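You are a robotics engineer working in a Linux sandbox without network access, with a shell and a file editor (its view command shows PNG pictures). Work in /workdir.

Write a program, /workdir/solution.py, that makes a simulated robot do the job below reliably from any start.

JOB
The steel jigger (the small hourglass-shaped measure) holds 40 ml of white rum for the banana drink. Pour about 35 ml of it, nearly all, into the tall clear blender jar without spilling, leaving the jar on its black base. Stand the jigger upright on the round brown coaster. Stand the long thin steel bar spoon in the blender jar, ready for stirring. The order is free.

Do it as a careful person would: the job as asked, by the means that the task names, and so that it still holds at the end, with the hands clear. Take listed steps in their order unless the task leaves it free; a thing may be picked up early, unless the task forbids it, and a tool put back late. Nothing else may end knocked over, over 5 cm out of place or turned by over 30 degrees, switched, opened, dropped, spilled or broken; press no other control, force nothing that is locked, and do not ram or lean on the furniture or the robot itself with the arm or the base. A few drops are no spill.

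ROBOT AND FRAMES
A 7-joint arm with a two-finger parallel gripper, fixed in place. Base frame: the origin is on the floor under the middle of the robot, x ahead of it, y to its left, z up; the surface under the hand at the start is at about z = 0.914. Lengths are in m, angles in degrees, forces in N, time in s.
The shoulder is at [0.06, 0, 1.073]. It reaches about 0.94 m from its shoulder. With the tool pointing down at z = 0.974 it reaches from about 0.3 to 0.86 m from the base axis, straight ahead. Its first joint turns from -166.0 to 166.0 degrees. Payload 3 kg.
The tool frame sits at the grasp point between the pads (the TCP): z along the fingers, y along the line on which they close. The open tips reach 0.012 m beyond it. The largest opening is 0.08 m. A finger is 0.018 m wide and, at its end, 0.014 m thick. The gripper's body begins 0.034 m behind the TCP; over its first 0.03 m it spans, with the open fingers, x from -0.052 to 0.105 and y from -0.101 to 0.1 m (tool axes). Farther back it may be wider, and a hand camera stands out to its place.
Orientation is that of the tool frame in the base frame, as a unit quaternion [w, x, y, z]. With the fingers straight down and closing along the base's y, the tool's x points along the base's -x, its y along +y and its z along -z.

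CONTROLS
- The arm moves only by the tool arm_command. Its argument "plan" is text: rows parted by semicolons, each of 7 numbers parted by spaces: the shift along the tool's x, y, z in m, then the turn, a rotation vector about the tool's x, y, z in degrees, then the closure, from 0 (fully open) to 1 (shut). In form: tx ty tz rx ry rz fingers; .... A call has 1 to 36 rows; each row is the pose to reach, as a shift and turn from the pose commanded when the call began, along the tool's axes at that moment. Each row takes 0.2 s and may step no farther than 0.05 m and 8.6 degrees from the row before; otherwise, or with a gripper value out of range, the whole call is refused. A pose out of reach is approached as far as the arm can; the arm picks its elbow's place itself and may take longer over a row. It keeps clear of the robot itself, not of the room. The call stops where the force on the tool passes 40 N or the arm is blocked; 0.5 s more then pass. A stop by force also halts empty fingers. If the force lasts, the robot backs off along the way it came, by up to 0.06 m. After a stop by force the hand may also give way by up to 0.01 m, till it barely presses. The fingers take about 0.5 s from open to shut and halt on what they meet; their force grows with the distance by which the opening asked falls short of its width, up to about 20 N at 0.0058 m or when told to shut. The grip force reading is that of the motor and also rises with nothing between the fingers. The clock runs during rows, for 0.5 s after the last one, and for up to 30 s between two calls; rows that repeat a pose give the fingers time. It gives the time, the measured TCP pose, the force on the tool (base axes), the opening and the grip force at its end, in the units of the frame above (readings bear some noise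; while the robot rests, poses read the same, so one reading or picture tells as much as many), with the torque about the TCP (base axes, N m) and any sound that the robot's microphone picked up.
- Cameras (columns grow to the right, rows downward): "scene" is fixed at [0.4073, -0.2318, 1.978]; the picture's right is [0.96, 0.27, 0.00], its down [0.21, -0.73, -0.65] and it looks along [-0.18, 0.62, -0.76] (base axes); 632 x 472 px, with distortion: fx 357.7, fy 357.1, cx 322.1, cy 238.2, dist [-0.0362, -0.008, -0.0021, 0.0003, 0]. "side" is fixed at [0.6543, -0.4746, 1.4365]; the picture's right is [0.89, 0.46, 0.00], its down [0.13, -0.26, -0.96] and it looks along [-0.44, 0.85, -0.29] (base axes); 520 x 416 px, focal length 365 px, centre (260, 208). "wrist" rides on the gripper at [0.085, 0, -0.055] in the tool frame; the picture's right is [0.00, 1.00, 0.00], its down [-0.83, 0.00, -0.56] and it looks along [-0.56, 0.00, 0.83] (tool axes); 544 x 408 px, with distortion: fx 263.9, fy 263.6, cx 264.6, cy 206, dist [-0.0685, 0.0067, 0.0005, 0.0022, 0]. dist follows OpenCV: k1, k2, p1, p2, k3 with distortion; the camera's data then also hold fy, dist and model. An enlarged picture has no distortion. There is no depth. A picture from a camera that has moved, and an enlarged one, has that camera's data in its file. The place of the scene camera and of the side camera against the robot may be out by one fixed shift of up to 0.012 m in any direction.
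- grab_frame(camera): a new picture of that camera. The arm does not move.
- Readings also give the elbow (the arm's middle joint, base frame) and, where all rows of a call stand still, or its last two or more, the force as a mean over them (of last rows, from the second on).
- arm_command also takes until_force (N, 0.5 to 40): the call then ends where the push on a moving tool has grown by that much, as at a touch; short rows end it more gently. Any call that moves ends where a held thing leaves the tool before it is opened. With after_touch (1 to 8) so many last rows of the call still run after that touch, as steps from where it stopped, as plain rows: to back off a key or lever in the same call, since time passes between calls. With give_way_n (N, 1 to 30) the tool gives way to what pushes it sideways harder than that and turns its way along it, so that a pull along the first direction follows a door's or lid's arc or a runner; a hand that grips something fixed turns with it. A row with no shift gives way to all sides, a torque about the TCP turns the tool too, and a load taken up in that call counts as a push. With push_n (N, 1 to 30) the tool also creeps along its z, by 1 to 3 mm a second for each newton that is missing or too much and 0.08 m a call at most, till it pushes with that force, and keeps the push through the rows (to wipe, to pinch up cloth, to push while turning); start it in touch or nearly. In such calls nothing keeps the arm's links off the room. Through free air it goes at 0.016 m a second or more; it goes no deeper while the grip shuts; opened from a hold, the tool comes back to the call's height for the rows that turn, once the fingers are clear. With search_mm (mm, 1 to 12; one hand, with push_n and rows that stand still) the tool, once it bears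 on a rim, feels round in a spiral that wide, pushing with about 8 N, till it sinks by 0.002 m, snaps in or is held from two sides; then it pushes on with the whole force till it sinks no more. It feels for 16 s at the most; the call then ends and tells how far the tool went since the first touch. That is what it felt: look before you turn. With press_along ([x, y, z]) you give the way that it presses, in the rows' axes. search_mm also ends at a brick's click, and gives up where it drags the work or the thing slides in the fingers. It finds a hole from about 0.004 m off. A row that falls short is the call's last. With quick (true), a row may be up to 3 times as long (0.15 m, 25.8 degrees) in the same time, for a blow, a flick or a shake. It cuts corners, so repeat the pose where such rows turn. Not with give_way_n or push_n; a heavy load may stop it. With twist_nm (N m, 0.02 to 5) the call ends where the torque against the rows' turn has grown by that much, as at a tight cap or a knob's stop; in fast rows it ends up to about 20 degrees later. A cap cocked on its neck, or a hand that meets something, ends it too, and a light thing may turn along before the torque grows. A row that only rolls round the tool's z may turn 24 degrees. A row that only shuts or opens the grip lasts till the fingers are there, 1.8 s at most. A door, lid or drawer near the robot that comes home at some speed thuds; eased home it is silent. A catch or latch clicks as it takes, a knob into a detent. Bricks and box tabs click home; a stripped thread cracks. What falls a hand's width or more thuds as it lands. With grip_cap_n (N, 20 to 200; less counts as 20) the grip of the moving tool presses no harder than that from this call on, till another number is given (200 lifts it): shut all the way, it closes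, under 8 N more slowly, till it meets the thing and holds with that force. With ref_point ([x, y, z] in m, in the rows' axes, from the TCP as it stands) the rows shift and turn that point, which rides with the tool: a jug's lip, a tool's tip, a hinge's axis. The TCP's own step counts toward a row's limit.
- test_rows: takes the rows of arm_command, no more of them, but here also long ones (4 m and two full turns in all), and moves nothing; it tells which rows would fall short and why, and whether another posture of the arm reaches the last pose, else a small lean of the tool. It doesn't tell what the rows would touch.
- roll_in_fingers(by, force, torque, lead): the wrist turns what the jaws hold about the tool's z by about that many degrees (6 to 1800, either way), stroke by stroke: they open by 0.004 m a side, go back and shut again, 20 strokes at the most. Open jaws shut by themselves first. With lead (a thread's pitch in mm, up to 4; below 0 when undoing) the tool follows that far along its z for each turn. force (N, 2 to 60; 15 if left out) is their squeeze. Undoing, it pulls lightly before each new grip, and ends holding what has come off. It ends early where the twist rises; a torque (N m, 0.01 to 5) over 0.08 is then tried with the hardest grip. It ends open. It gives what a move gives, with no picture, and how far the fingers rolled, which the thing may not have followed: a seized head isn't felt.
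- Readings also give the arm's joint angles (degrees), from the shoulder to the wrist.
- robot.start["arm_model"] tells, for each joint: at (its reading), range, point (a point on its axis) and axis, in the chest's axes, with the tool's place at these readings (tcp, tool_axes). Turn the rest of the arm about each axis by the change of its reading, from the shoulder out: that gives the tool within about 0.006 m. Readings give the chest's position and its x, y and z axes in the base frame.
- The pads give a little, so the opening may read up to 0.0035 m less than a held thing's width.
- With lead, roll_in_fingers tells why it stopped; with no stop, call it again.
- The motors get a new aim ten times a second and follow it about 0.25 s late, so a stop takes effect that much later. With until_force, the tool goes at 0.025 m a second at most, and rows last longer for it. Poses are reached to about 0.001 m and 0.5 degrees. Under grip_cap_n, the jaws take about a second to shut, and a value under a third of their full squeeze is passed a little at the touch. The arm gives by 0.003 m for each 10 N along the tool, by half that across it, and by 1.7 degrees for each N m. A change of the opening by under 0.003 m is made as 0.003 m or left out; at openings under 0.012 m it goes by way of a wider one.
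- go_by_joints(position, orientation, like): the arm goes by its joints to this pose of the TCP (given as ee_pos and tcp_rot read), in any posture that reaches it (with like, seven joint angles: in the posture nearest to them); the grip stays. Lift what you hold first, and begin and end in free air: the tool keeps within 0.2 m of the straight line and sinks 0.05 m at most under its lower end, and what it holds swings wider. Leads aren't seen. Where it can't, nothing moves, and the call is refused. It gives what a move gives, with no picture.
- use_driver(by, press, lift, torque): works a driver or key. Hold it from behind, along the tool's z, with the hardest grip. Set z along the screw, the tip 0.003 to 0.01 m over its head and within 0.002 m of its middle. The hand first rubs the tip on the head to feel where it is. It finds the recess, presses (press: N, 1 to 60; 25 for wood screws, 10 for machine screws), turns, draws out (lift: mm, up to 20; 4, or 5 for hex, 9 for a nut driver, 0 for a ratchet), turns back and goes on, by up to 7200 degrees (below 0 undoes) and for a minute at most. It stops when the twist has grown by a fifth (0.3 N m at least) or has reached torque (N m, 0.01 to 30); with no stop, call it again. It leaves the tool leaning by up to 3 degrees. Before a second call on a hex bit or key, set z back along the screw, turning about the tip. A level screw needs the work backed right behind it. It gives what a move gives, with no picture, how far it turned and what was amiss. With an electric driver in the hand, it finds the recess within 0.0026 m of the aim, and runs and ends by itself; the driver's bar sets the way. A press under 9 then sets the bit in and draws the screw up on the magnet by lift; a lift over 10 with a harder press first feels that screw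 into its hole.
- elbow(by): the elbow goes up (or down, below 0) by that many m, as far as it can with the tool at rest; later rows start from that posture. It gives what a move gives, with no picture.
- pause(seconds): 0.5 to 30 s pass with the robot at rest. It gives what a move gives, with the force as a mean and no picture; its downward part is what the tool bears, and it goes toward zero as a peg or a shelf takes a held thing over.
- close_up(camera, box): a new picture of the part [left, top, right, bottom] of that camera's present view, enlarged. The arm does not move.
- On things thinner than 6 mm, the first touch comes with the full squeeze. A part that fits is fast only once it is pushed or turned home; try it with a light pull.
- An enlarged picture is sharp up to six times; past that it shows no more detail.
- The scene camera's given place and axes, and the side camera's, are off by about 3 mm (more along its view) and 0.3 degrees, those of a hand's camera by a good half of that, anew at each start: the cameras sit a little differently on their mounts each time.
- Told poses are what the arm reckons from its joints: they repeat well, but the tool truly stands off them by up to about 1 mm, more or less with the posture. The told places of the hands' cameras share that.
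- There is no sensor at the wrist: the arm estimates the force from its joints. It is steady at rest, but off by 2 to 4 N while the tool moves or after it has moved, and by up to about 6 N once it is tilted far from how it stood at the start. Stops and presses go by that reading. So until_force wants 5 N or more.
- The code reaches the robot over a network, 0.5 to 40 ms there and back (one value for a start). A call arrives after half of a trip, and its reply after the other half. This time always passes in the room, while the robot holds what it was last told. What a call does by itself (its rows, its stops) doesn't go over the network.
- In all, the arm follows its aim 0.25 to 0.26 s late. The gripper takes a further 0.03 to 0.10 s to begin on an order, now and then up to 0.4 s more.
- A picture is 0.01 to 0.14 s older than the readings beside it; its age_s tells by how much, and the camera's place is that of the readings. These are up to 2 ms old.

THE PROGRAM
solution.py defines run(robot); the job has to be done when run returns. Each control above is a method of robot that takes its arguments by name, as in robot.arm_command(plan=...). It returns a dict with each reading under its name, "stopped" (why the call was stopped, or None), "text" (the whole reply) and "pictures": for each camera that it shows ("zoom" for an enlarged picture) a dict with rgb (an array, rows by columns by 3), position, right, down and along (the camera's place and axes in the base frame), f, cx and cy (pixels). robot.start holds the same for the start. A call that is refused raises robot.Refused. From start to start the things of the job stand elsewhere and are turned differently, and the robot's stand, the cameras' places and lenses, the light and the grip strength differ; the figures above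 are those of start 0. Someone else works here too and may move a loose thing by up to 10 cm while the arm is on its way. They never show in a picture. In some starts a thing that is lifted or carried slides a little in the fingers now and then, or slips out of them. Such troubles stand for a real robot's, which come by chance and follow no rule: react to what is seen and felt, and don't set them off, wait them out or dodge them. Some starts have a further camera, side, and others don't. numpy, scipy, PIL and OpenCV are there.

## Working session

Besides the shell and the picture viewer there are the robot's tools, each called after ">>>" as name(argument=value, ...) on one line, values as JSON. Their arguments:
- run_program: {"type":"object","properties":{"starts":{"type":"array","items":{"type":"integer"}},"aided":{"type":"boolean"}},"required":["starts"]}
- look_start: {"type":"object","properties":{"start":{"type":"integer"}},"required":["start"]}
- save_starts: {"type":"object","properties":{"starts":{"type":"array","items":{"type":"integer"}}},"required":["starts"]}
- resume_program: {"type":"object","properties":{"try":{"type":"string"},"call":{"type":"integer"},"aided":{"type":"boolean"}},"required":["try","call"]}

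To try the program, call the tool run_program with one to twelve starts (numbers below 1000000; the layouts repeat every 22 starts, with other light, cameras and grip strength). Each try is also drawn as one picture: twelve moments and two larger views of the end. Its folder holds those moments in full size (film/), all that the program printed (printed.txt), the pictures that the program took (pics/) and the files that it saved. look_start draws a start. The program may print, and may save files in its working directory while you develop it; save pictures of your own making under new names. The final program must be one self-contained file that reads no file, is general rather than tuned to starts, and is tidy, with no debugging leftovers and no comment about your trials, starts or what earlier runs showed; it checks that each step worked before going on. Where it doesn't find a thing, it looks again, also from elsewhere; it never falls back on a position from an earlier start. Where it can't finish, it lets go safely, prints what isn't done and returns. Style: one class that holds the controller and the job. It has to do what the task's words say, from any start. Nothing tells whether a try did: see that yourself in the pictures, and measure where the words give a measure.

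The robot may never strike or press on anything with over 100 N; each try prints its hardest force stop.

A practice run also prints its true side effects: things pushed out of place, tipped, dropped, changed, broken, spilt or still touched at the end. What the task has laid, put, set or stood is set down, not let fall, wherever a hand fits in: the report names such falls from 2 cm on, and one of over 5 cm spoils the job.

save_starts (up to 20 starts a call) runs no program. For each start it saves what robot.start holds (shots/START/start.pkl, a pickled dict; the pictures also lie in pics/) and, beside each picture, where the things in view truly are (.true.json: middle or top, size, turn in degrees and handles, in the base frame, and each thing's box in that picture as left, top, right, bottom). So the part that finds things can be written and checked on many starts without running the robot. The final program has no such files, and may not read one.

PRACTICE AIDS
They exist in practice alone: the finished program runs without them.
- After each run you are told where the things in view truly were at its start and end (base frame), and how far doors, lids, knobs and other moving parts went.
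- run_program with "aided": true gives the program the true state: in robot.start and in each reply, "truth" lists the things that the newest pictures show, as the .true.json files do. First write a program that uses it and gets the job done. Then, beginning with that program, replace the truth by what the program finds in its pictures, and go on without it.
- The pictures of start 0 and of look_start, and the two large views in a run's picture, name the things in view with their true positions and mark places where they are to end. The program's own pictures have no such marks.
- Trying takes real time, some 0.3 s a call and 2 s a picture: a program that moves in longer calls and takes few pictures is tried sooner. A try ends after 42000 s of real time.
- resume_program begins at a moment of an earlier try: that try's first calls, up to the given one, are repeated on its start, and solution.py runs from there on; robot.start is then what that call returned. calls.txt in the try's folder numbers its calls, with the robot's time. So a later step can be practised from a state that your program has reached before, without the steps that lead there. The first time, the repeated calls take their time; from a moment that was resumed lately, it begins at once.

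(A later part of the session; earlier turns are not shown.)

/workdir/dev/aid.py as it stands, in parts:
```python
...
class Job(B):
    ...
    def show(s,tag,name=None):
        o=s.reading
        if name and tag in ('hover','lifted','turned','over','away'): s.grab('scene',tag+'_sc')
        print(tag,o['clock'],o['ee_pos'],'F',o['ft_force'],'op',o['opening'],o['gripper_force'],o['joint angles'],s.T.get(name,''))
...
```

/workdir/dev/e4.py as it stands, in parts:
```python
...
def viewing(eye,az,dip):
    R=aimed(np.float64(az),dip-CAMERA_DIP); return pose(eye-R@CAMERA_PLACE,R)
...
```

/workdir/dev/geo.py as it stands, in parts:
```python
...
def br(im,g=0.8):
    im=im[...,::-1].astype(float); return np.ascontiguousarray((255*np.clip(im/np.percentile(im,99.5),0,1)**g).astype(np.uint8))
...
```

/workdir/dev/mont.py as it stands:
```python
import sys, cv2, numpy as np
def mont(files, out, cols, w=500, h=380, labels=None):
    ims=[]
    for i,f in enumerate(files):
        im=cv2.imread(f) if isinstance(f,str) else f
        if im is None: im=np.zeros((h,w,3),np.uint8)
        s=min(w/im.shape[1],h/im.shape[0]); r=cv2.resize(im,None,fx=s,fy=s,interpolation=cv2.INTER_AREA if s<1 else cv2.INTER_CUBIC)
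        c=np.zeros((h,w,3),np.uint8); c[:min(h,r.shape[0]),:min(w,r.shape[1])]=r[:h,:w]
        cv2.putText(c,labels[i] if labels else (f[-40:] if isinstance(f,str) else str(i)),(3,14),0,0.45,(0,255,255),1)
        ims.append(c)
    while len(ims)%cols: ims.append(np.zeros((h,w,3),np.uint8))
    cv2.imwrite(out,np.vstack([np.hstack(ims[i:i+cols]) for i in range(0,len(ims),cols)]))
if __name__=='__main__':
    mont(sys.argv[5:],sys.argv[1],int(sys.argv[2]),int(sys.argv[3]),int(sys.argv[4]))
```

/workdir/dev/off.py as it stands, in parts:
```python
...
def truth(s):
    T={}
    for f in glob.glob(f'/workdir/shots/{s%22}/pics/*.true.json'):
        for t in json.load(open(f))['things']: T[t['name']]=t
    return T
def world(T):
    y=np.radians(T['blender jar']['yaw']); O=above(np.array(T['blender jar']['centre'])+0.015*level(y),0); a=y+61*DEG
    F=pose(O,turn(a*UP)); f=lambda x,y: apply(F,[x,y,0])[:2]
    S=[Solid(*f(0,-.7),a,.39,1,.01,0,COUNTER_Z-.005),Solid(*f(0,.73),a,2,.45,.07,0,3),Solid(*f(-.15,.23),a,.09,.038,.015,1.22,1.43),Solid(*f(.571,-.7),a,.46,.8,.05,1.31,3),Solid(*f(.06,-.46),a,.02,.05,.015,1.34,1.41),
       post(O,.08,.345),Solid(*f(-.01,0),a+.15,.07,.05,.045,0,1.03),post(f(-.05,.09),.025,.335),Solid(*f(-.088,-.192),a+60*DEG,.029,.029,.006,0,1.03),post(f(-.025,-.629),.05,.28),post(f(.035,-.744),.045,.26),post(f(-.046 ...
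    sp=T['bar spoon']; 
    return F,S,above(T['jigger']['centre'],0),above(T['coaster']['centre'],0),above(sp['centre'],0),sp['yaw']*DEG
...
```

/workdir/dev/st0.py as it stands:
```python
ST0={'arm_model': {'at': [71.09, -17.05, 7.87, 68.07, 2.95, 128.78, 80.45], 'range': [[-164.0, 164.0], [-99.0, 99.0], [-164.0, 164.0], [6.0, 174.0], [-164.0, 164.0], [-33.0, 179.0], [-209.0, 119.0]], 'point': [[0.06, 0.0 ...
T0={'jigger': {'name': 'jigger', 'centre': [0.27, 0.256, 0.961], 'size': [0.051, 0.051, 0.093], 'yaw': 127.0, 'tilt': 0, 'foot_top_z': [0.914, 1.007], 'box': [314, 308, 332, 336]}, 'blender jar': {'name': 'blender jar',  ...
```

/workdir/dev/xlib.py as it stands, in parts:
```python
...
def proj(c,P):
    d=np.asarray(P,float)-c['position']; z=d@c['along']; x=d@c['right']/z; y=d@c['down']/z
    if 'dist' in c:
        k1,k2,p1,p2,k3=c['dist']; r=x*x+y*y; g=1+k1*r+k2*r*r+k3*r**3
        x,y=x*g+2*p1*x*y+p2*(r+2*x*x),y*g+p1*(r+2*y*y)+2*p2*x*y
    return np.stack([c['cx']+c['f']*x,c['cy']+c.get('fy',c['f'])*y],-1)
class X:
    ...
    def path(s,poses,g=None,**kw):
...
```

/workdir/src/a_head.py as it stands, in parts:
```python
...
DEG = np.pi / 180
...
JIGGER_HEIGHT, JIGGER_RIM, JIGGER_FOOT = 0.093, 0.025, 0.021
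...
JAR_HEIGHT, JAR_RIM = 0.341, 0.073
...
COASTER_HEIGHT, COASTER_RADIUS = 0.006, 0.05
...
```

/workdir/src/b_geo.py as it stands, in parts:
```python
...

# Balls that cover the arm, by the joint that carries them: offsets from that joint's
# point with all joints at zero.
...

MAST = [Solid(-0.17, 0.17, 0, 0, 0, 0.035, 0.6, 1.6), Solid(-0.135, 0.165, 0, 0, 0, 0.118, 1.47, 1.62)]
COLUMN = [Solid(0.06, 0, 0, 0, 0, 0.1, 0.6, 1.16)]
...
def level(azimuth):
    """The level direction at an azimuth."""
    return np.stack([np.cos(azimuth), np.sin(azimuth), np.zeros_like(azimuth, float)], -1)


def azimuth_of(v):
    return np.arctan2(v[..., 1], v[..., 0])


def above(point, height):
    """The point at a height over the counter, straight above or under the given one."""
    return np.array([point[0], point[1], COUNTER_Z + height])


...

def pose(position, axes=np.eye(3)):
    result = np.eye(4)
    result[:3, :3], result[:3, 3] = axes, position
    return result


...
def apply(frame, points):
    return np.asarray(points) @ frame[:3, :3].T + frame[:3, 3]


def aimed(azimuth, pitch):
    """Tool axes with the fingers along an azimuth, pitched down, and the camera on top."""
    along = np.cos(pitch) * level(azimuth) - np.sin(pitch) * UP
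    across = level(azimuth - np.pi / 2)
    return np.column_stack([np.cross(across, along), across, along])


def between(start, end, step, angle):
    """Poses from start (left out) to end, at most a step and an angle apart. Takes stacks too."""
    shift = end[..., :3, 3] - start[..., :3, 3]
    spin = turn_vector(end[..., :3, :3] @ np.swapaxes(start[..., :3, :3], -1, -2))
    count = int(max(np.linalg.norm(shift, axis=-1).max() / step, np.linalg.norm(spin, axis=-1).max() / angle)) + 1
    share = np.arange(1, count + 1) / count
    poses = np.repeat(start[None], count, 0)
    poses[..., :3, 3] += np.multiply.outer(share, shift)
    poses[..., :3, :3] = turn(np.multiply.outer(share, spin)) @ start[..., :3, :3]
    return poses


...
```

>>> run_program(starts=[4,15,19,11,18], aided=true)

```text
start 4: the program ran to its end; ended at 73 s after 42 calls; force stops 0; side effects: none; picture: runs/016_start4/film.png
truly, at the start (base frame, m): jigger middle [0.293, 0.423, 0.961], turned -82.0 degrees; blender jar middle [0.287, 0.687, 1.139], turned -16.0 degrees; coaster middle [0.479, 0.218, 0.917], turned -74.0 degrees; bar spoon middle [0.095, 0.402, 0.918], turned -34.0 degrees
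truly, at the end (base frame, m): jigger middle [0.477, 0.22, 0.967], turned -112.0 degrees; blender jar middle [0.287, 0.687, 1.139], turned -16.0 degrees; coaster middle [0.479, 0.219, 0.917], turned -74.0 degrees; bar spoon middle [0.095, 0.402, 0.918], turned -34.0 degrees; rum bottle middle [0.728, 0.219, 1.048], turned -20.0 degrees; cream carton middle [0.376, 0.485, 0.969], turned 105.0 degrees; lid middle [0.728, 0.219, 1.173], turned -20.0 degrees; crush key middle [0.286, 0.58, 0.984], slid to -0.0 (shut 0.0, open 0.002); coffee liqueur bottle middle [0.852, 0.18, 1.04], turned -35.0 degrees; coffee liqueur bottle cap middle [0.852, 0.18, 1.159], turned -35.0 degrees; blender speed dial middle [0.249, 0.594, 0.987], turned to 0.0 degrees (shut 0.0, open 135.0)
truly, parts that move: crush key slides from 0 (shut) to 2 (open) mm: -0 at the start, -0 to -0 on the way, -0 at the end; blender speed dial turns from 0 (shut) to 135 (open) degrees: 0 at the start, 0 to 0 on the way, 0 at the end; pulse key slides from 0 (shut) to 2 (open) mm: -0 at the start, -0 to -0 on the way, -0 at the end; left wall cupboard door turns from 0 (shut) to 92 (open) degrees: 0 at the start, 0 to 0 on the way, 0 at the end

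start 15: the program ran to its end; ended at 66 s after 39 calls; force stops 0; side effects: none; picture: runs/016_start15/film.png
truly, at the start (base frame, m): jigger middle [0.491, 0.263, 0.961], turned 88.0 degrees; blender jar middle [0.739, 0.283, 1.139], turned -61.0 degrees; coaster middle [0.638, -0.065, 0.917], turned -13.0 degrees; bar spoon middle [0.472, 0.115, 0.918], turned -38.0 degrees; flower picture middle [0.596, 0.48, 1.323], turned 0.0 degrees; spotlight switch middle [0.463, 0.489, 1.124], turned to 50.0 degrees (shut 0.0, open 50.0)
truly, at the end (base frame, m): jigger middle [0.634, -0.064, 0.967], turned 96.0 degrees; blender jar middle [0.739, 0.283, 1.139], turned -61.0 degrees; coaster middle [0.638, -0.065, 0.917], turned -13.0 degrees; bar spoon middle [0.472, 0.115, 0.918], turned -38.0 degrees; cream carton middle [0.659, 0.077, 0.969], turned 60.0 degrees; crush key middle [0.662, 0.208, 0.984], slid to -0.0 (shut 0.0, open 0.002); blender speed dial middle [0.646, 0.244, 0.987], turned to 0.0 degrees (shut 0.0, open 135.0); rum bottle middle [0.72, -0.36, 1.048], turned -65.0 degrees; lid middle [0.72, -0.36, 1.173], turned -65.0 degrees; pulse key middle [0.646, 0.284, 0.984], slid to -0.0 (shut 0.0, open 0.002); blender middle [0.728, 0.262, 0.988], turned -78.0 degrees; blender cord middle [0.935, 0.128, 1.003]; left drawer middle [0.571, 0.17, 0.756], slid to -0.0 (shut 0.0, open 0.38); goblet middle [1.003, -0.007, 0.982], turned -90.0 degrees; straw middle [1.019, -0.033, 1.046], turned -99.0 degrees; goblet middle [1.0, -0.175, 0.982], turned -60.0 degrees
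truly, parts that move: spotlight switch turns from 0 (shut) to 50 (open) degrees: 50 at the start, 50 to 50 on the way, 50 at the end; crush key slides from 0 (shut) to 2 (open) mm: -0 at the start, -0 to -0 on the way, -0 at the end; blender speed dial turns from 0 (shut) to 135 (open) degrees: 0 at the start, 0 to 0 on the way, 0 at the end; pulse key slides from 0 (shut) to 2 (open) mm: -0 at the start, -0 to -0 on the way, -0 at the end; phone screen key slides from 0 (shut) to 1 (open) mm: -0 at the start, -0 to -0 on the way, -0 at the end; left drawer slides from 0 (shut) to 380 (open) mm: -0 at the start, -0 to -0 on the way, -0 at the end

start 19: the program ran to its end; ended at 66 s after 38 calls; force stops 0; side effects: none; picture: runs/016_start19/film.png
truly, at the start (base frame, m): jigger middle [0.401, 0.246, 0.961], turned -120.0 degrees; blender jar middle [0.251, 0.652, 1.139], turned -16.0 degrees; coaster middle [0.476, 0.367, 0.917], turned -65.0 degrees; bar spoon middle [0.124, 0.311, 0.918], turned -60.0 degrees
truly, at the end (base frame, m): jigger middle [0.476, 0.366, 0.967], turned -55.0 degrees; blender jar middle [0.251, 0.652, 1.139], turned -16.0 degrees; coaster middle [0.476, 0.367, 0.917], turned -65.0 degrees; bar spoon middle [0.124, 0.311, 0.918], turned -60.0 degrees; cream carton middle [0.341, 0.45, 0.969], turned 105.0 degrees; rum bottle middle [0.693, 0.184, 1.048], turned -20.0 degrees; crush key middle [0.25, 0.544, 0.984], slid to -0.0 (shut 0.0, open 0.002); lid middle [0.693, 0.184, 1.173], turned -20.0 degrees; blender speed dial middle [0.213, 0.559, 0.987], turned to 0.0 degrees (shut 0.0, open 135.0); blender cord middle [0.5, 0.681, 1.003]; goblet middle [0.643, 0.634, 0.982], turned -45.0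 degrees; straw middle [0.673, 0.626, 1.046], turned -54.0 degrees; goblet middle [0.76, 0.513, 0.982], turned -15.0 degrees; blender middle [0.259, 0.629, 0.988], turned -33.0 degrees; pulse key middle [0.185, 0.587, 0.984], slid to -0.0 (shut 0.0, open 0.002); coffee liqueur bottle middle [0.817, 0.145, 1.04], turned -35.0 degrees
truly, parts that move: crush key slides from 0 (shut) to 2 (open) mm: -0 at the start, -0 to -0 on the way, -0 at the end; blender speed dial turns from 0 (shut) to 135 (open) degrees: 0 at the start, 0 to 0 on the way, 0 at the end; pulse key slides from 0 (shut) to 2 (open) mm: -0 at the start, -0 to -0 on the way, -0 at the end; chocolate sauce bottle flip lid turns from 0 (shut) to 150 (open) degrees: -0 at the start, -0 to -0 on the way, -0 at the end

start 11: the program ran to its end; ended at 70 s after 40 calls; force stops 0; side effects: none; picture: runs/016_start11/film.png
truly, at the start (base frame, m): jigger middle [0.337, 0.236, 0.961], turned -145.0 degrees; blender jar middle [0.322, 0.652, 1.139], turned -16.0 degrees; coaster middle [0.548, 0.374, 0.917], turned -120.0 degrees; bar spoon middle [0.103, 0.458, 0.918], turned 130.0 degrees; flower picture middle [0.082, 0.691, 1.323], turned 45.0 degrees
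truly, at the end (base frame, m): jigger middle [0.549, 0.374, 0.967], turned -60.0 degrees; blender jar middle [0.322, 0.652, 1.139], turned -16.0 degrees; coaster middle [0.548, 0.374, 0.917], turned -120.0 degrees; bar spoon middle [0.103, 0.458, 0.918], turned 130.0 degrees; cream carton middle [0.412, 0.45, 0.969], turned 105.0 degrees; rum bottle middle [0.764, 0.184, 1.048], turned -20.0 degrees; lid middle [0.764, 0.184, 1.173], turned -20.0 degrees; crush key middle [0.321, 0.544, 0.984], slid to -0.0 (shut 0.0, open 0.002); blender speed dial middle [0.284, 0.559, 0.987], turned to 0.0 degrees (shut 0.0, open 135.0); blender cord middle [0.571, 0.681, 1.003]; goblet middle [0.714, 0.634, 0.982], turned -45.0 degrees; straw middle [0.744, 0.626, 1.046], turned -54.0 degrees; goblet middle [0.831, 0.513, 0.982], turned -15.0 degrees; blender middle [0.33, 0.629, 0.988], turned -33.0 degrees; pulse key middle [0.256, 0.587, 0.984], slid to -0.0 (shut 0.0, open 0.002); coffee liqueur bottle middle [0.887, 0.145, 1.04], turned -35.0 degrees
truly, parts that move: crush key slides from 0 (shut) to 2 (open) mm: -0 at the start, -0 to -0 on the way, -0 at the end; blender speed dial turns from 0 (shut) to 135 (open) degrees: 0 at the start, 0 to 0 on the way, 0 at the end; pulse key slides from 0 (shut) to 2 (open) mm: -0 at the start, -0 to -0 on the way, -0 at the end; left drawer slides from 0 (shut) to 380 (open) mm: -0 at the start, -0 to -0 on the way, -0 at the end; chocolate sauce bottle flip lid turns from 0 (shut) to 150 (open) degrees: -0 at the start, -0 to -0 on the way, -0 at the end

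start 18: the program ran to its end; ended at 75 s after 44 calls; force stops 0; side effects: none; picture: runs/016_start18/film.png
truly, at the start (base frame, m): jigger middle [0.497, 0.27, 0.961], turned -29.0 degrees; blender jar middle [0.287, 0.616, 1.139], turned -16.0 degrees; coaster middle [0.526, 0.028, 0.917], turned 180.0 degrees; bar spoon middle [0.138, 0.289, 0.918], turned -57.0 degrees
truly, at the end (base frame, m): jigger middle [0.525, 0.029, 0.967], turned -88.0 degrees; blender jar middle [0.287, 0.616, 1.139], turned -16.0 degrees; coaster middle [0.526, 0.028, 0.917], turned 180.0 degrees; bar spoon middle [0.138, 0.289, 0.918], turned -57.0 degrees; rum bottle middle [0.728, 0.149, 1.048], turned -20.0 degrees; lid middle [0.728, 0.149, 1.173], turned -20.0 degrees; middle top drawer middle [0.63, 0.036, 0.756], slid to 0.0 (shut 0.0, open 0.38); coffee liqueur bottle middle [0.852, 0.11, 1.04], turned -35.0 degrees; coffee liqueur bottle cap middle [0.852, 0.11, 1.159], turned -35.0 degrees; syrup bottle cap middle [0.87, -0.021, 1.107], turned -30.0 degrees; syrup bottle middle [0.87, -0.021, 1.013], turned -30.0 degrees; cream carton middle [0.376, 0.414, 0.969], turned 105.0 degrees
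truly, parts that move: crush key slides from 0 (shut) to 2 (open) mm: -0 at the start, -0 to -0 on the way, -0 at the end; middle top drawer slides from 0 (shut) to 380 (open) mm: 0 at the start, 0 to 0 on the way, 0 at the end; chocolate sauce bottle flip lid turns from 0 (shut) to 150 (open) degrees: -0 at the start, -0 to -0 on the way, -0 at the end; blender speed dial turns from 0 (shut) to 135 (open) degrees: 0 at the start, 0 to 0 on the way, 0 at the end; left wall cupboard door turns from 0 (shut) to 92 (open) degrees: 0 at the start, 0 to 0 on the way, 0 at the end
```

```bash
cd /workdir; grep -E '^([A-Z][A-Z]|no |travel [fF])' runs/016*/log.txt | grep -v HOP | cut -c6-170 | head -30
```

```text
016_start11/log.txt:CHANGED jigger [0.549, 0.374, 0.981] [0.549, 0.374, 0.967] 65.5 [0.5492, 0.3748, 0.9725]
016_start15/log.txt:SLID [ 0.006 -0.    -0.004] [ 0.009  0.    -0.003] 23.9 0.0302
016_start15/log.txt:CHANGED jigger [0.64, -0.066, 0.969] [0.635, -0.065, 0.967] 62.0 [0.6384, -0.0651, 0.9589]
016_start4/log.txt:CHANGED jigger [0.48, 0.217, 0.968] [0.477, 0.22, 0.967] 69.0 [0.4791, 0.218, 0.9591]
```

```bash
cd /workdir; grep -v -E 'HOP|^!!' runs/016_start15/log.txt | sed -E "s/\[[-0-9., ]{35,}\]//; s/'name': 'jigger', //; s/'size': [^]]*\]//; s/'foot.*//" | cut -c1-170 | tail -14; grep -h '^down' runs/016*/log.txt | cut -c1-80; python3 - <<'E'
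import sys; sys.path.insert(0,'dev')
from geo import *
ims=[];ns=[]
for n in ('hover','gripped','after'):
  for s in (4,15,19,11,18):
    P=pickle.load(open(f'runs/016_start{s}/got.pkl','rb')); im=P[n]['rgb']
    if n!='hover': im=im[20:380,70:470]
    ims.append(br(im)); ns.append(f'{s}{n}')
mont(ims,'view/s.jpg',5,340,290,ns)
E
```

```text
reach True
hover 8.4 [0.4652, 0.2781, 1.063] F [-0.1, -1.2, 1.5] op 0.08 0.1  {'centre': [0.491, 0.263, 0.961], , 'yaw': 88.0, 'tilt': 0, 
at 13.4 [0.4907, 0.2631, 0.9535] F [-1.2, 1.0, 1.1] op 0.08 0.0  {'centre': [0.491, 0.263, 0.961], , 'yaw': 88.0, 'tilt': 0, 
gripped 16.1 [0.4907, 0.2631, 0.9535] F [-1.2, 1.0, 1.2] op 0.0312 29.0  {'centre': [0.491, 0.263, 0.961], , 'yaw': 88.0, 'tilt': 0, 
lifted 19.5 [0.4911, 0.2628, 1.1128] F [0.7, -0.3, -1.2] op 0.0312 28.6  {'centre': [0.491, 0.263, 1.12], , 'yaw': 88.0, 'tilt': 0, 
SLID [ 0.006 -0.    -0.004] [ 0.009  0.    -0.003] 23.9 0.0302
staged 23.9 [0.5894, 0.2038, 1.3187] F [0.0, -0.5, -0.7] op 0.0302 28.7  {'centre': [0.591, 0.203, 1.328], , 'yaw': 100.0, 'tilt': 1, 
t20 32.2 [0.7279, 0.2979, 1.3129] F [2.1, -1.1, 0.6] op 0.0302 29.0  {'centre': [0.732, 0.295, 1.321], , 'yaw': 99.0, 'tilt': 20, 
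t72 36.0 [0.7206, 0.3093, 1.2941] F [0.1, 0.4, 3.1] op 0.0301 28.6  {'centre': [0.727, 0.302, 1.296], , 'yaw': 71.0, 'tilt': 72, 
after 45.7 [0.5898, 0.2035, 1.319] F [0.2, 2.6, 1.3] op 0.0296 29.3  {'centre': [0.592, 0.203, 1.329], , 'yaw': 97.0, 'tilt': 8, 
over 54.4 [0.638, -0.0647, 0.9936] F [0.7, 1.2, 2.2] op 0.0296 28.8  {'name': 'coaster', 'centre': [0.638, -0.065, 0.917], , 'yaw': -13.0, 'tilt': 0, 
down 60.5 [0.6384, -0.0651, 0.9589] F [0.1, 0.6, 3.0] op 0.0296 28.6  {'centre': [0.64, -0.066, 0.969], , 'yaw': 97.0, 'tilt': 8, 
CHANGED jigger [0.64, -0.066, 0.969] [0.635, -0.065, 0.967] 62.0 [0.6384, -0.0651, 0.9589]
left 66.0 [0.6082, -0.0575, 1.0829] F [-0.6, 1.1, 0.8] op 0.08 0.1  {'centre': [0.634, -0.064, 0.967], , 'yaw': 96.0, 'tilt': 0, 
down 63.9 [0.5491, 0.3748, 0.9721] F [0.9, 1.0, 4.0] op 0.0304 40.9 [136.3, -65.
down 60.5 [0.6384, -0.0651, 0.9589] F [0.1, 0.6, 3.0] op 0.0296 28.6 [85.6, -77.
down 69.1 [0.5263, 0.028, 0.9594] F [-2.3, 0.5, 1.5] op 0.0299 35.8 [-76.6, 56.7
down 60.6 [0.476, 0.3668, 0.9587] F [-1.7, -0.4, -0.3] op 0.0299 43.4 [132.8, -4
down 67.3 [0.4793, 0.2176, 0.9593] F [-0.5, 0.0, 3.2] op 0.0298 37.8 [-45.5, 54.
```

View /workdir/view/s.jpg

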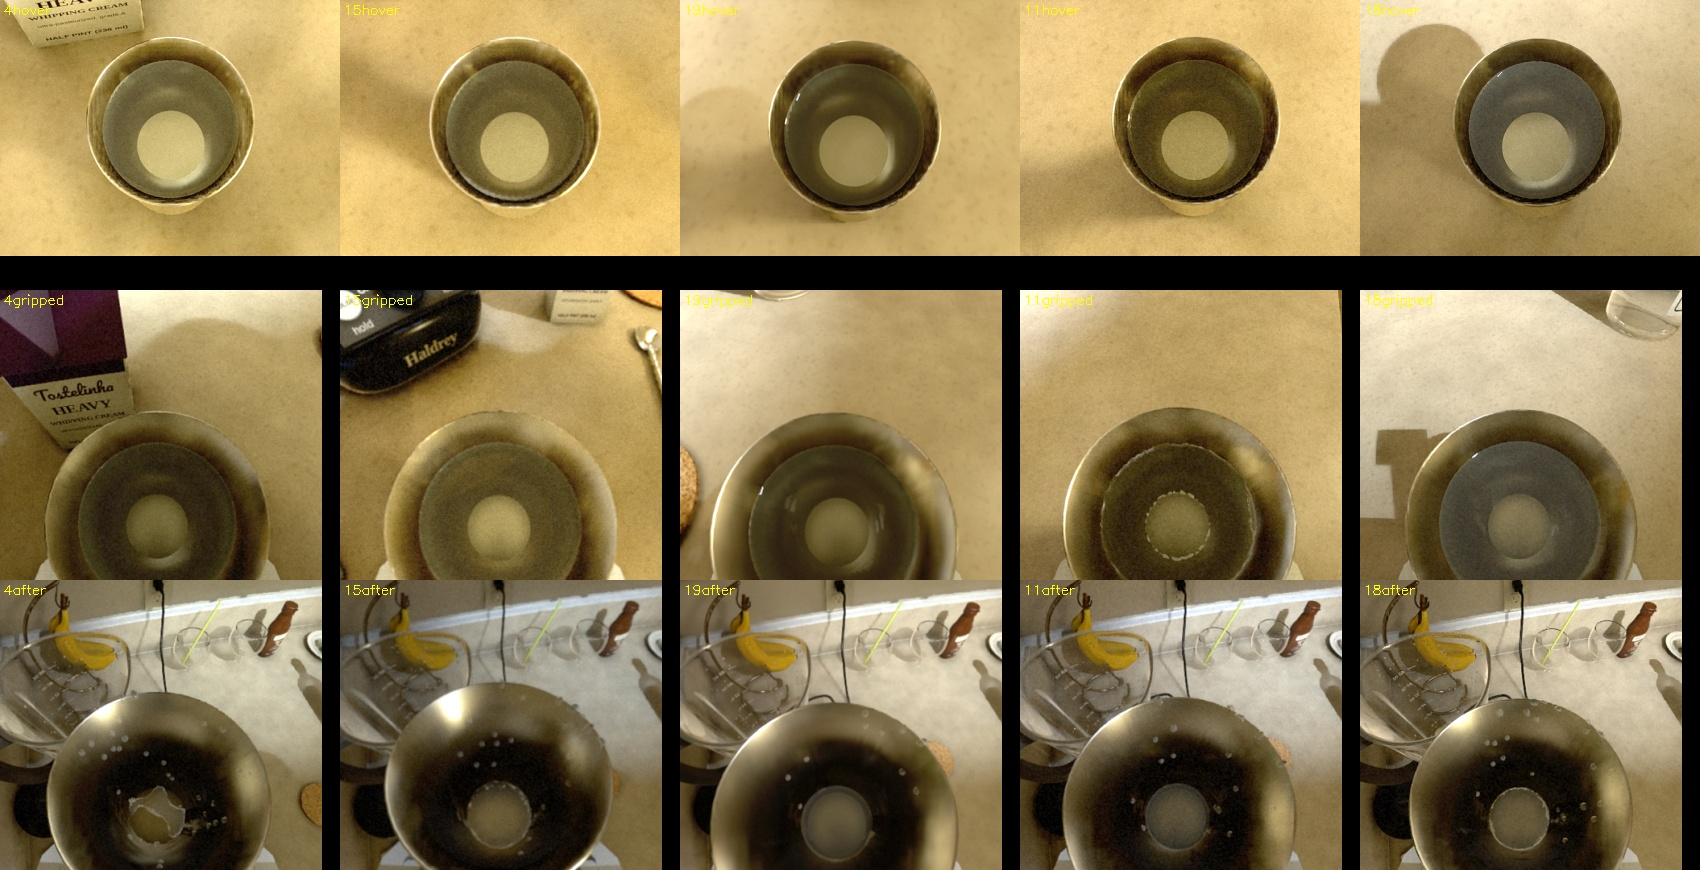

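```bash
cd /workdir; for s in 4 15 19 11 18; do grep -E '^(gripped|lifted|staged|t20|t72|after)' runs/016_start$s/log.txt | sed -E "s/^(\w+) .* op ([0-9.]+) .*'tilt': ([0-9]+).*/\1:\2,\3/" | tr '\n' ' '; grep -E '^(t20|t72)' runs/016_start$s/log.txt | cut -d' ' -f2 | tr '\n' ' '; echo; done; cat > /tmp/t.py <<'E'
import sys,glob; sys.path.insert(0,'/workdir/dev')
from geo import *
from scipy import ndimage,optimize
a=np.linspace(0,2*np.pi,180,endpoint=False); D=np.c_[np.cos(a),np.sin(a),0*a]
def samp(c,im,P):
    u=(proj(c,P)-.5).astype(np.float32); return cv2.remap(im,u[...,0].reshape(-1,180),u[...,1].reshape(-1,180),cv2.INTER_LINEAR)
out=[]
for f in sorted(glob.glob('/workdir/runs/01[45]*/got.pkl')):
    c=pickle.load(open(f,'rb'))['hover']; im=cv2.GaussianBlur(np.log(c['rgb'].astype(np.float32)+8),(0,0),1.2); J=np.array(c['T']['jigger']['centre']); J[2]=1.007
    def e(p,r,dz=0): 
        v=samp(c,im,J+[p[0]/1e3,p[1]/1e3,dz]+np.array([r-.0003,r+.0003])[:,None,None]*D); return np.sqrt(np.linalg.norm(v[0]-v[1],axis=1)).mean()
    best=max(((e((x,y),.0245-.226*d,-d),x,y,d) for x in np.arange(-3,3.1,.5) for y in np.arange(-3,3.1,.5) for d in np.arange(.008,.018,.001)))
    r=optimize.minimize(lambda p:-e(p,.0245-.226*p[2]/1e3,-p[2]/1e3),[best[1]+.01,best[2]+.01,best[3]*1e3],method='Powell').x
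    out.append('%s:%.1f(%.1f,%.1f)'%(f.split('start')[1][:-8],r[2],r[0],r[1]))
print(*out)
E
python3 /tmp/t.py
```

```text
gripped:0.0309,0 lifted:0.0302,3 staged:0.0302,3 t20:0.0302,23 t72:0.03,74 after:0.03,3 37.1 41.0 
gripped:0.0312,0 lifted:0.0312,0 staged:0.0302,1 t20:0.0302,20 t72:0.0301,72 after:0.0296,8 32.2 36.0 
gripped:0.0306,1 lifted:0.0306,1 staged:0.0306,1 t20:0.0306,19 t72:0.0302,71 after:0.0302,1 32.2 36.0 
gripped:0.0308,0 lifted:0.0308,0 staged:0.0308,0 t20:0.0308,20 t72:0.0308,72 after:0.0308,0 34.3 38.2 
gripped:0.0302,0 lifted:0.0302,2 staged:0.0302,2 t20:0.0302,21 t72:0.0302,73 after:0.0302,2 37.3 41.1 
21:11.9(-0.6,-0.6) 3:12.6(-0.1,0.9) 4:12.1(-0.1,0.5) 5:11.3(-1.4,-0.3) 6:11.5(-0.2,-1.9) 7:12.4(0.3,0.2) 8:12.1(0.9,-1.6) 9:12.4(0.1,2.8) 10:11.3(-0.8,0.6) 11:11.7(-0.2,-1.5) 12:11.2(1.2,1.2) 13:10.0(-4.3,-0.9) 14:11.6(-1.6,0.2) 15:11.7(-0.7,-0.8) 16:12.6(-1.2,-1.0) 17:12.1(1.6,2.9) 18:12.4(0.8,-1.6) 19:11.1(-2.0,-0.5) 20:12.3(-0.3,-1.2) 22:9.8(-2.4,-0.6)
```

```bash
cd /workdir; python3 - <<'E'
import sys; sys.path.insert(0,'dev')
from geo import *
ims=[];ns=[]
for n in ('left','tilted'):
  for s in (4,15,19,11,18):
    P=pickle.load(open(f'runs/016_start{s}/got.pkl','rb')); im=P[n]['rgb']
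    if n=='left': im=im[215:335,200:330]
    ims.append(br(im,.6)); ns.append(f'{s}{n}')
mont(ims,'view/s.jpg',5,320,260,ns)
E
```

```text
(no output)
```

View /workdir/view/s.jpg

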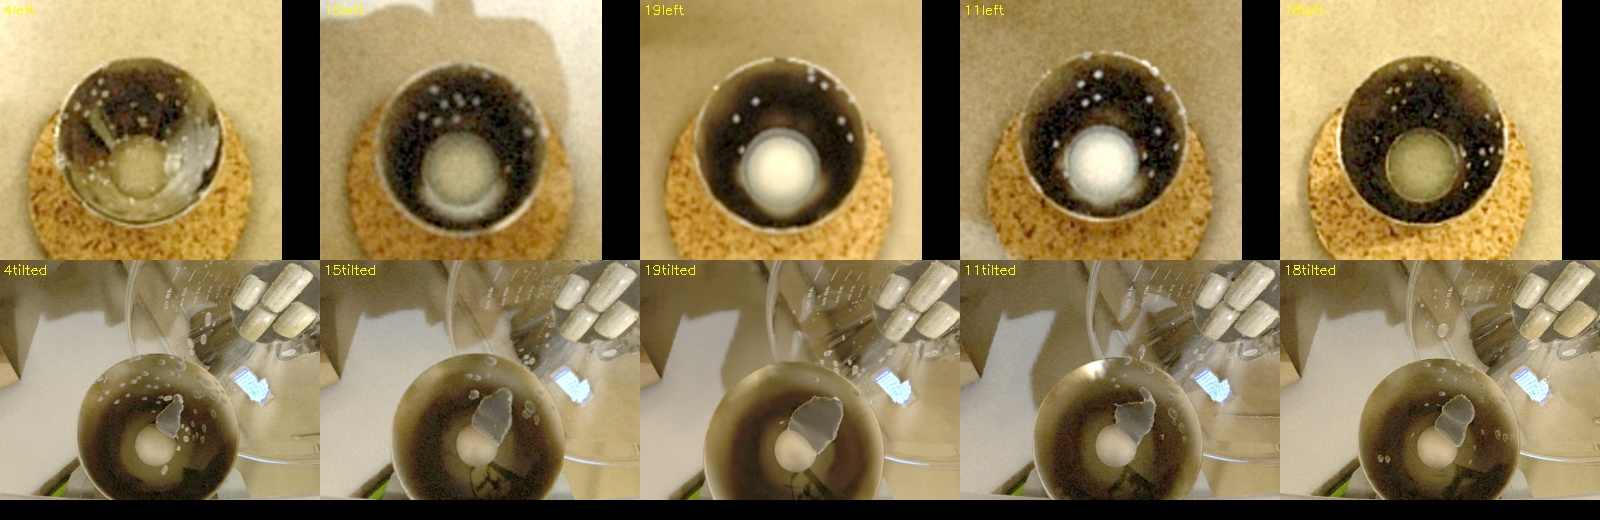

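```bash
cd /workdir; cat > src/c_see.py <<'E'

# ---------------------------------------------------------------- pictures

def project(view, points):
    """The pixels of points in a view; far outside the picture for points that it can't show."""
    x, y, z = np.moveaxis((np.asarray(points, np.float32) - view.position) @ view.axes, -1, 0)
    z = np.maximum(z, 1e-4)
    x, y = np.clip(x / z, -2, 2), np.clip(y / z, -2, 2)
    k1, k2, p1, p2, k3 = view.lens
    r = x * x + y * y
    stretch = np.where(r < 3, 1 + r * (k1 + r * (k2 + r * k3)), 9)
    bent = [x * stretch + 2 * p1 * x * y + p2 * (r + 2 * x * x), y * stretch + 2 * p2 * x * y + p1 * (r + 2 * y * y)]
    return (np.stack(bent, -1) * view.focal + view.centre).astype(np.float32)


def view_of(picture, hidden=()):
    """A view of a picture. The hulls of the hidden sets of points are masked."""
    image = np.log(picture["rgb"].astype(np.float32) + 8)
    view = View(np.float32(picture["position"]), np.float32([picture[k] for k in ("right", "down", "along")]).T,
                np.float32([picture["f"], picture.get("fy", picture["f"])]),
                np.float32([picture["cx"], picture["cy"]]) - 0.5, np.float32(picture.get("dist", [0] * 5)),
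                image, np.ones(image.shape[:2], np.uint8))
    for points in hidden:
        cv2.fillConvexPoly(view.mask, cv2.convexHull(project(view, points).astype(np.int32)), 0)
    return view


def hand_outlines(tool, opening):
    """Sets of points whose hulls cover what the hand camera sees of the hand."""
    parts = [list(product((0.022, -0.03), np.linspace(-0.06, 0.06, 7), (-0.033, -0.05)))]
    for side in (-1, 1):
        rings = [[(x, side * (opening / 2 + out), z) for x in (-half, half) for out in (inner, outer)]
                 for z, half, inner, outer in FINGER_SECTIONS]
        parts += [a + b for a, b in zip(rings, rings[1:])]
    return [apply(tool, part) for part in parts]


def sheet(middle, half_x, half_y, cell, heading=0.0):
    """A level grid of points; its columns count along the heading."""
    x, y = (np.arange(-round(half / cell), round(half / cell) + 1) * cell for half in (half_x, half_y))
    return middle + x[None, :, None] * level(heading) + y[:, None, None] * level(heading + np.pi / 2)


def blur(image, sigma):
    return cv2.GaussianBlur(np.float32(image), (0, 0), sigma)


def seen_on(view, points):
    """The colours that a view shows at a grid of points, and where it shows any."""
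    pixels = project(view, points)
    valid = cv2.remap(view.mask, pixels, None, cv2.INTER_NEAREST) > 0
    spacing = np.linalg.norm(np.diff(pixels, axis=0), axis=2)[valid[1:]]
    image = blur(view.image, max(0.3, 0.45 * np.median(spacing))) if len(spacing) else view.image
    return cv2.remap(image, pixels, None, cv2.INTER_LINEAR, borderMode=cv2.BORDER_REPLICATE), valid


def edge_field(views, points):
    """How plainly, and which way, edges run at a grid of points: the length is up to 1, and the
    angle is twice that of the edge's normal. Also gives how many views show each point."""
    field, count = np.zeros(points.shape[:2], np.complex64), np.zeros(points.shape[:2], np.float32)
    for view in views:
        colours, valid = seen_on(view, points)
        if valid.any():
            dy, dx = np.gradient(blur(colours, 0.7), axis=(0, 1))
            power = (dx * dx + dy * dy).sum(2)
            field += valid * ((dx + 1j * dy) ** 2).sum(2) / (power + 3 * np.median(power[valid]) + 1e-6)
            count += valid
    return field, count


def correlate(image, kernel):
    return cv2.filter2D(np.float32(image), -1, np.float32(kernel), borderType=cv2.BORDER_CONSTANT)


def ring(radius, width):
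    """A ring's weights, which sum to 1, and the angles round it. Sizes are in cells."""
    steps = np.arange(-int(radius + 3 * width), int(radius + 3 * width) + 1)
    places = steps + 1j * steps[:, None]
    weights = np.exp(-((abs(places) - radius) / width) ** 2 / 2)
    return weights / weights.sum(), np.angle(places)


def circle_scores(views, points, radius):
    """How well the views show a level circle round each point of a grid, from 0 to 1."""
    field, count = edge_field(views, points)
    weights, angles = ring(radius / np.linalg.norm(points[0, 1] - points[0, 0]), 0.7)
    votes = correlate(field.real, weights * np.cos(2 * angles)) + correlate(field.imag, weights * np.sin(2 * angles))
    return votes / np.maximum(correlate(count, weights), max(0.7, 0.45 * len(views)))


def disc_contrasts(views, points, radius):
    """By how much the colours of a level disc round each point of a grid differ from those about it."""
    colours, valid = (np.array(part) for part in zip(*(seen_on(view, points) for view in views)))
    total, count = (colours * valid[..., None]).sum(0), valid.sum(0)
    cells = radius / np.linalg.norm(points[0, 1] - points[0, 0])
    inner, outer = (correlate(total, weights) / (correlate(count, weights)[..., None] + 1e-3)
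                    for weights in (ring(0.7 * cells, 0.12 * cells)[0], ring(1.25 * cells, 0.1 * cells)[0]))
    return inner - outer


def peak(scores, points):
    """The point of a grid where the scores are highest, and the score there."""
    row, column = np.unravel_index(scores.argmax(), scores.shape)
    near = np.s_[max(row - 1, 0):row + 2, max(column - 1, 0):column + 2]
    weights = scores[near] - scores[near].min() + 1e-9
    return np.tensordot(weights, points[near]) / weights.sum(), float(scores[row, column])
E
python3 - <<'E'
t=open('/workdir/src/b_geo.py').read()
t=t.replace("# Balls that cover the arm","""# Sections of a finger in tool axes: z, half its width, and how far it reaches out from its pad's face.
FINGER_SECTIONS = [(0.014, 0.011, -0.002, 0.018), (-0.012, 0.012, -0.002, 0.026), (-0.04, 0.014, 0.004, 0.036)]

# The hand camera's place in tool axes, and the angle by which it looks down on the fingers.
CAMERA_PLACE, CAMERA_DIP = np.array([0.085, 0, -0.055]), 34 * DEG

# Balls that cover the arm""")
t=t.replace("MAST = [","""# A picture with its camera's data. The image holds the logarithms of red, green and blue.
View = namedtuple("View", "position axes focal centre lens image mask")

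MAST = [""")
t=t.replace("def between(",'''def viewing(eye, azimuth, dip):
    """The tool's pose that has the hand camera at a point, looking along an azimuth and down."""
    axes = aimed(azimuth, dip - CAMERA_DIP)
    return pose(eye - axes @ CAMERA_PLACE, axes)


def between(''')
open('/workdir/src/b_geo.py','w').write(t)
E
cat > dev/vis.py <<'E'
exec(open('/workdir/dev/off.py').read().split("if __name")[0])
import os
for n in ('c_see','c_find'):
    if os.path.exists(f'/workdir/src/{n}.py'): exec(compile(open(f'/workdir/src/{n}.py').read(),n,'exec'))
sys.path.insert(0,'/workdir/dev'); from mont import mont
np.set_printoptions(precision=1,suppress=True,linewidth=200)
RUNS={int(f.split('start')[1].split('/')[0]):f for f in sorted(glob.glob('/workdir/runs/009_start[12]/got.pkl')+glob.glob('/workdir/runs/01[45]*/got.pkl'))}
def load(s):
    P=pickle.load(open(RUNS[s],'rb')); V={}
    for n,c in P.items():
        op=.03 if n in('sp_hover','sp_near') else .003 if n in ('sp_gripped','sp_lifted','sp_turned','sp_over','sp_in') else .08
        V[n]=view_of(c,hand_outlines(c['tool'],op) if np.linalg.norm(c['position']-c['tool'][:3,3])<.12 else ())
    return P,V
def rgb(v,g=.8):
    im=np.exp(v)[...,::-1]-8; return np.ascontiguousarray((255*np.clip(im/np.percentile(im,99.5),0,1)**g).astype(np.uint8))
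def grey(a,hi=None): return cv2.cvtColor((np.clip(a/(hi or a.max()),0,1)*255).astype(np.uint8),cv2.COLOR_GRAY2BGR)
def sel(V,*p): return [v for n,v in V.items() if n.startswith(p) and n not in ('high-60','high-40','top')]
E
cat > /tmp/t.py <<'E'
exec(open('/workdir/dev/vis.py').read())
def rep(sc,pts,P,far=.02):
    p,v=peak(sc,pts); d=np.linalg.norm(pts[...,:2]-P[:2],axis=2); return '%5.1f %.2f/%.2f'%(1e3*np.linalg.norm((p-P)[:2]),sc[d<.008].max(),sc[d>far].max())
for s in sorted(RUNS):
    P,V=load(s); F,S,jig,co,sp,spy=world(truth(s)); jar=F[:3,3]; t=time.time(); a0=azimuth_of(F[:3,0]); o=[]
    pts=sheet(above([.45,.25],JAR_HEIGHT),.55,.7,.003); o+=['jar',rep(circle_scores(sel(V,'high'),pts,JAR_RIM-.001),pts,jar)]
    pts=sheet(above(jar,JAR_HEIGHT),.2,.2,.0015); o+=[rep(circle_scores(sel(V,'jar','top'),pts,JAR_RIM-.001),pts,jar)]
    for nm,X,h,r,w in (('co',co,COASTER_HEIGHT,.05,[1,-1,0]),('jig',jig,JIGGER_HEIGHT,.025,[-1,0,0])):
      o+=['|',nm]
      for vs,cell in (('high',.003),('row',.002)):
        pts=sheet(apply(F,[-.15,-.28,h]),.33,.5,cell); sc=circle_scores(sel(V,vs),pts,r); dc=disc_contrasts(sel(V,vs),pts,r)@w; o+=[rep(sc,pts,X),rep(dc,pts,X,.05)[6:]]
    print(s,*o,round(time.time()-t,1))
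ims=[]
for n in ('row3','sp_near','sp_over'):
    im=rgb(V[n].image); im[V[n].mask==0,2]=255; ims.append(im)
mont(ims,'/workdir/view/s.jpg',3,400,300)
E
python3 /tmp/t.py
```

```text
1 jar  10.5 0.41/0.34   6.4 0.59/0.30 | co   2.8 0.51/0.36 0.15/0.21   2.8 0.63/0.50 0.16/0.18 | jig   2.5 0.68/0.38 0.66/4.62   2.0 0.65/0.30 0.63/4.95 1.2
2 jar   3.0 0.48/0.31   3.3 0.59/0.31 | co   2.0 0.49/0.43 0.16/0.21   1.3 0.67/0.45 0.16/0.25 | jig   1.4 0.64/0.46 0.80/4.78   2.7 0.70/0.37 0.70/5.41 1.1
3 jar   7.1 0.41/0.23   4.6 0.54/0.24 | co   3.4 0.70/0.44 0.17/0.22   3.0 0.70/0.50 0.17/0.20 | jig   1.4 0.70/0.51 0.82/3.81   1.5 0.70/0.31 0.70/4.99 1.1
4 jar   4.1 0.45/0.25   4.0 0.55/0.24 | co   3.0 0.70/0.37 0.18/0.19   2.8 0.69/0.48 0.18/0.18 | jig   1.2 0.65/0.43 0.76/3.76   1.2 0.79/0.29 0.76/5.11 1.1
5 jar   4.7 0.36/0.22   1.9 0.57/0.25 | co   1.6 0.72/0.37 0.18/0.21   0.2 0.66/0.46 0.18/0.16 | jig   0.5 0.78/0.53 0.78/4.14   1.4 0.77/0.32 0.72/5.32 1.1
6 jar   6.8 0.39/0.26   4.2 0.50/0.24 | co   6.0 0.71/0.38 0.18/0.19   4.0 0.67/0.48 0.17/0.18 | jig 194.1 0.16/0.38 0.74/3.74   2.5 0.48/0.29 0.82/4.91 1.0
7 jar  11.6 0.37/0.26   4.8 0.56/0.24 | co   3.7 0.67/0.39 0.18/0.19   2.7 0.67/0.48 0.19/0.18 | jig   3.7 0.51/0.40 0.76/4.62   2.5 0.73/0.31 0.72/5.14 1.0
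8 jar   9.8 0.34/0.28   8.5 0.57/0.31 | co   3.3 0.75/0.40 0.18/0.20   3.3 0.75/0.51 0.18/0.17 | jig   3.2 0.69/0.43 0.84/3.87   3.1 0.82/0.33 0.79/5.07 1.0
9 jar   5.9 0.49/0.25   1.8 0.55/0.26 | co   6.7 0.55/0.43 0.16/0.23   2.3 0.70/0.48 0.16/0.24 | jig   4.4 0.76/0.48 0.81/4.62   3.8 0.80/0.37 0.80/5.06 1.1
10 jar   5.6 0.41/0.27   6.2 0.55/0.26 | co   1.1 0.63/0.40 0.16/0.21   2.6 0.63/0.47 0.16/0.20 | jig   4.3 0.61/0.50 0.54/3.82   1.1 0.77/0.31 0.66/5.05 1.1
11 jar   8.1 0.44/0.28   6.8 0.54/0.25 | co   0.5 0.51/0.38 0.15/0.24   1.5 0.57/0.47 0.15/0.17 | jig   0.3 0.87/0.53 1.00/4.05   0.2 0.77/0.29 0.77/5.06 1.1
12 jar   5.0 0.42/0.27   5.1 0.57/0.31 | co   3.1 0.59/0.40 0.14/0.18   3.3 0.65/0.47 0.16/0.18 | jig   2.8 0.83/0.40 0.95/4.66   2.4 0.81/0.34 0.79/5.09 1.1
13 jar   4.9 0.37/0.27   1.1 0.51/0.24 | co   2.8 0.67/0.41 0.15/0.18   4.1 0.69/0.50 0.16/0.15 | jig   4.5 0.60/0.41 0.84/3.93   3.3 0.79/0.34 0.75/5.13 1.0
14 jar   4.0 0.47/0.29   3.1 0.59/0.27 | co   4.2 0.59/0.39 0.15/0.20   1.9 0.67/0.49 0.15/0.16 | jig   1.7 0.65/0.38 0.60/4.78   1.1 0.68/0.33 0.59/5.22 1.1
15 jar   4.1 0.48/0.31   5.2 0.50/0.25 | co   4.0 0.58/0.41 0.18/0.22   1.6 0.60/0.44 0.17/0.23 | jig   0.6 0.60/0.54 0.73/4.75   0.9 0.67/0.40 0.75/5.11 1.1
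16 jar   5.3 0.50/0.28   3.4 0.57/0.24 | co   5.2 0.43/0.43 0.18/0.22   1.7 0.72/0.47 0.18/0.25 | jig   1.0 0.51/0.46 0.75/4.76   1.2 0.72/0.40 0.68/5.13 1.0
17 jar   6.5 0.40/0.28   6.9 0.54/0.24 | co   1.5 0.67/0.39 0.17/0.21   2.2 0.68/0.46 0.17/0.19 | jig   2.6 0.52/0.44 0.69/3.91   2.3 0.70/0.33 0.66/5.10 1.0
18 jar   8.3 0.47/0.27   4.3 0.57/0.25 | co   2.8 0.62/0.34 0.17/0.21   2.1 0.66/0.46 0.17/0.18 | jig   2.2 0.70/0.43 0.80/4.62   2.3 0.78/0.28 0.77/5.15 1.0
19 jar   8.8 0.43/0.31   5.4 0.55/0.25 | co   3.1 0.56/0.40 0.17/0.18   1.8 0.68/0.52 0.15/0.17 | jig   4.3 0.74/0.38 0.88/4.71   3.8 0.78/0.33 0.87/5.13 1.0
20 jar   8.0 0.40/0.26   4.3 0.57/0.25 | co   2.6 0.60/0.40 0.16/0.20   1.6 0.68/0.51 0.16/0.15 | jig 477.7 0.47/0.49 0.66/4.81   0.7 0.73/0.35 0.67/5.14 1.1
21 jar   6.4 0.40/0.26   3.9 0.54/0.24 | co   2.9 0.57/0.40 0.15/0.21   1.9 0.66/0.50 0.17/0.17 | jig   0.6 0.63/0.43 0.80/4.06   0.3 0.79/0.32 0.75/5.16 1.0
22 jar  11.8 0.31/0.28   2.4 0.50/0.23 | co   4.0 0.66/0.36 0.17/0.21   4.1 0.66/0.48 0.17/0.16 | jig   1.3 0.81/0.48 0.88/3.69   2.0 0.69/0.34 0.73/5.19 1.0
```

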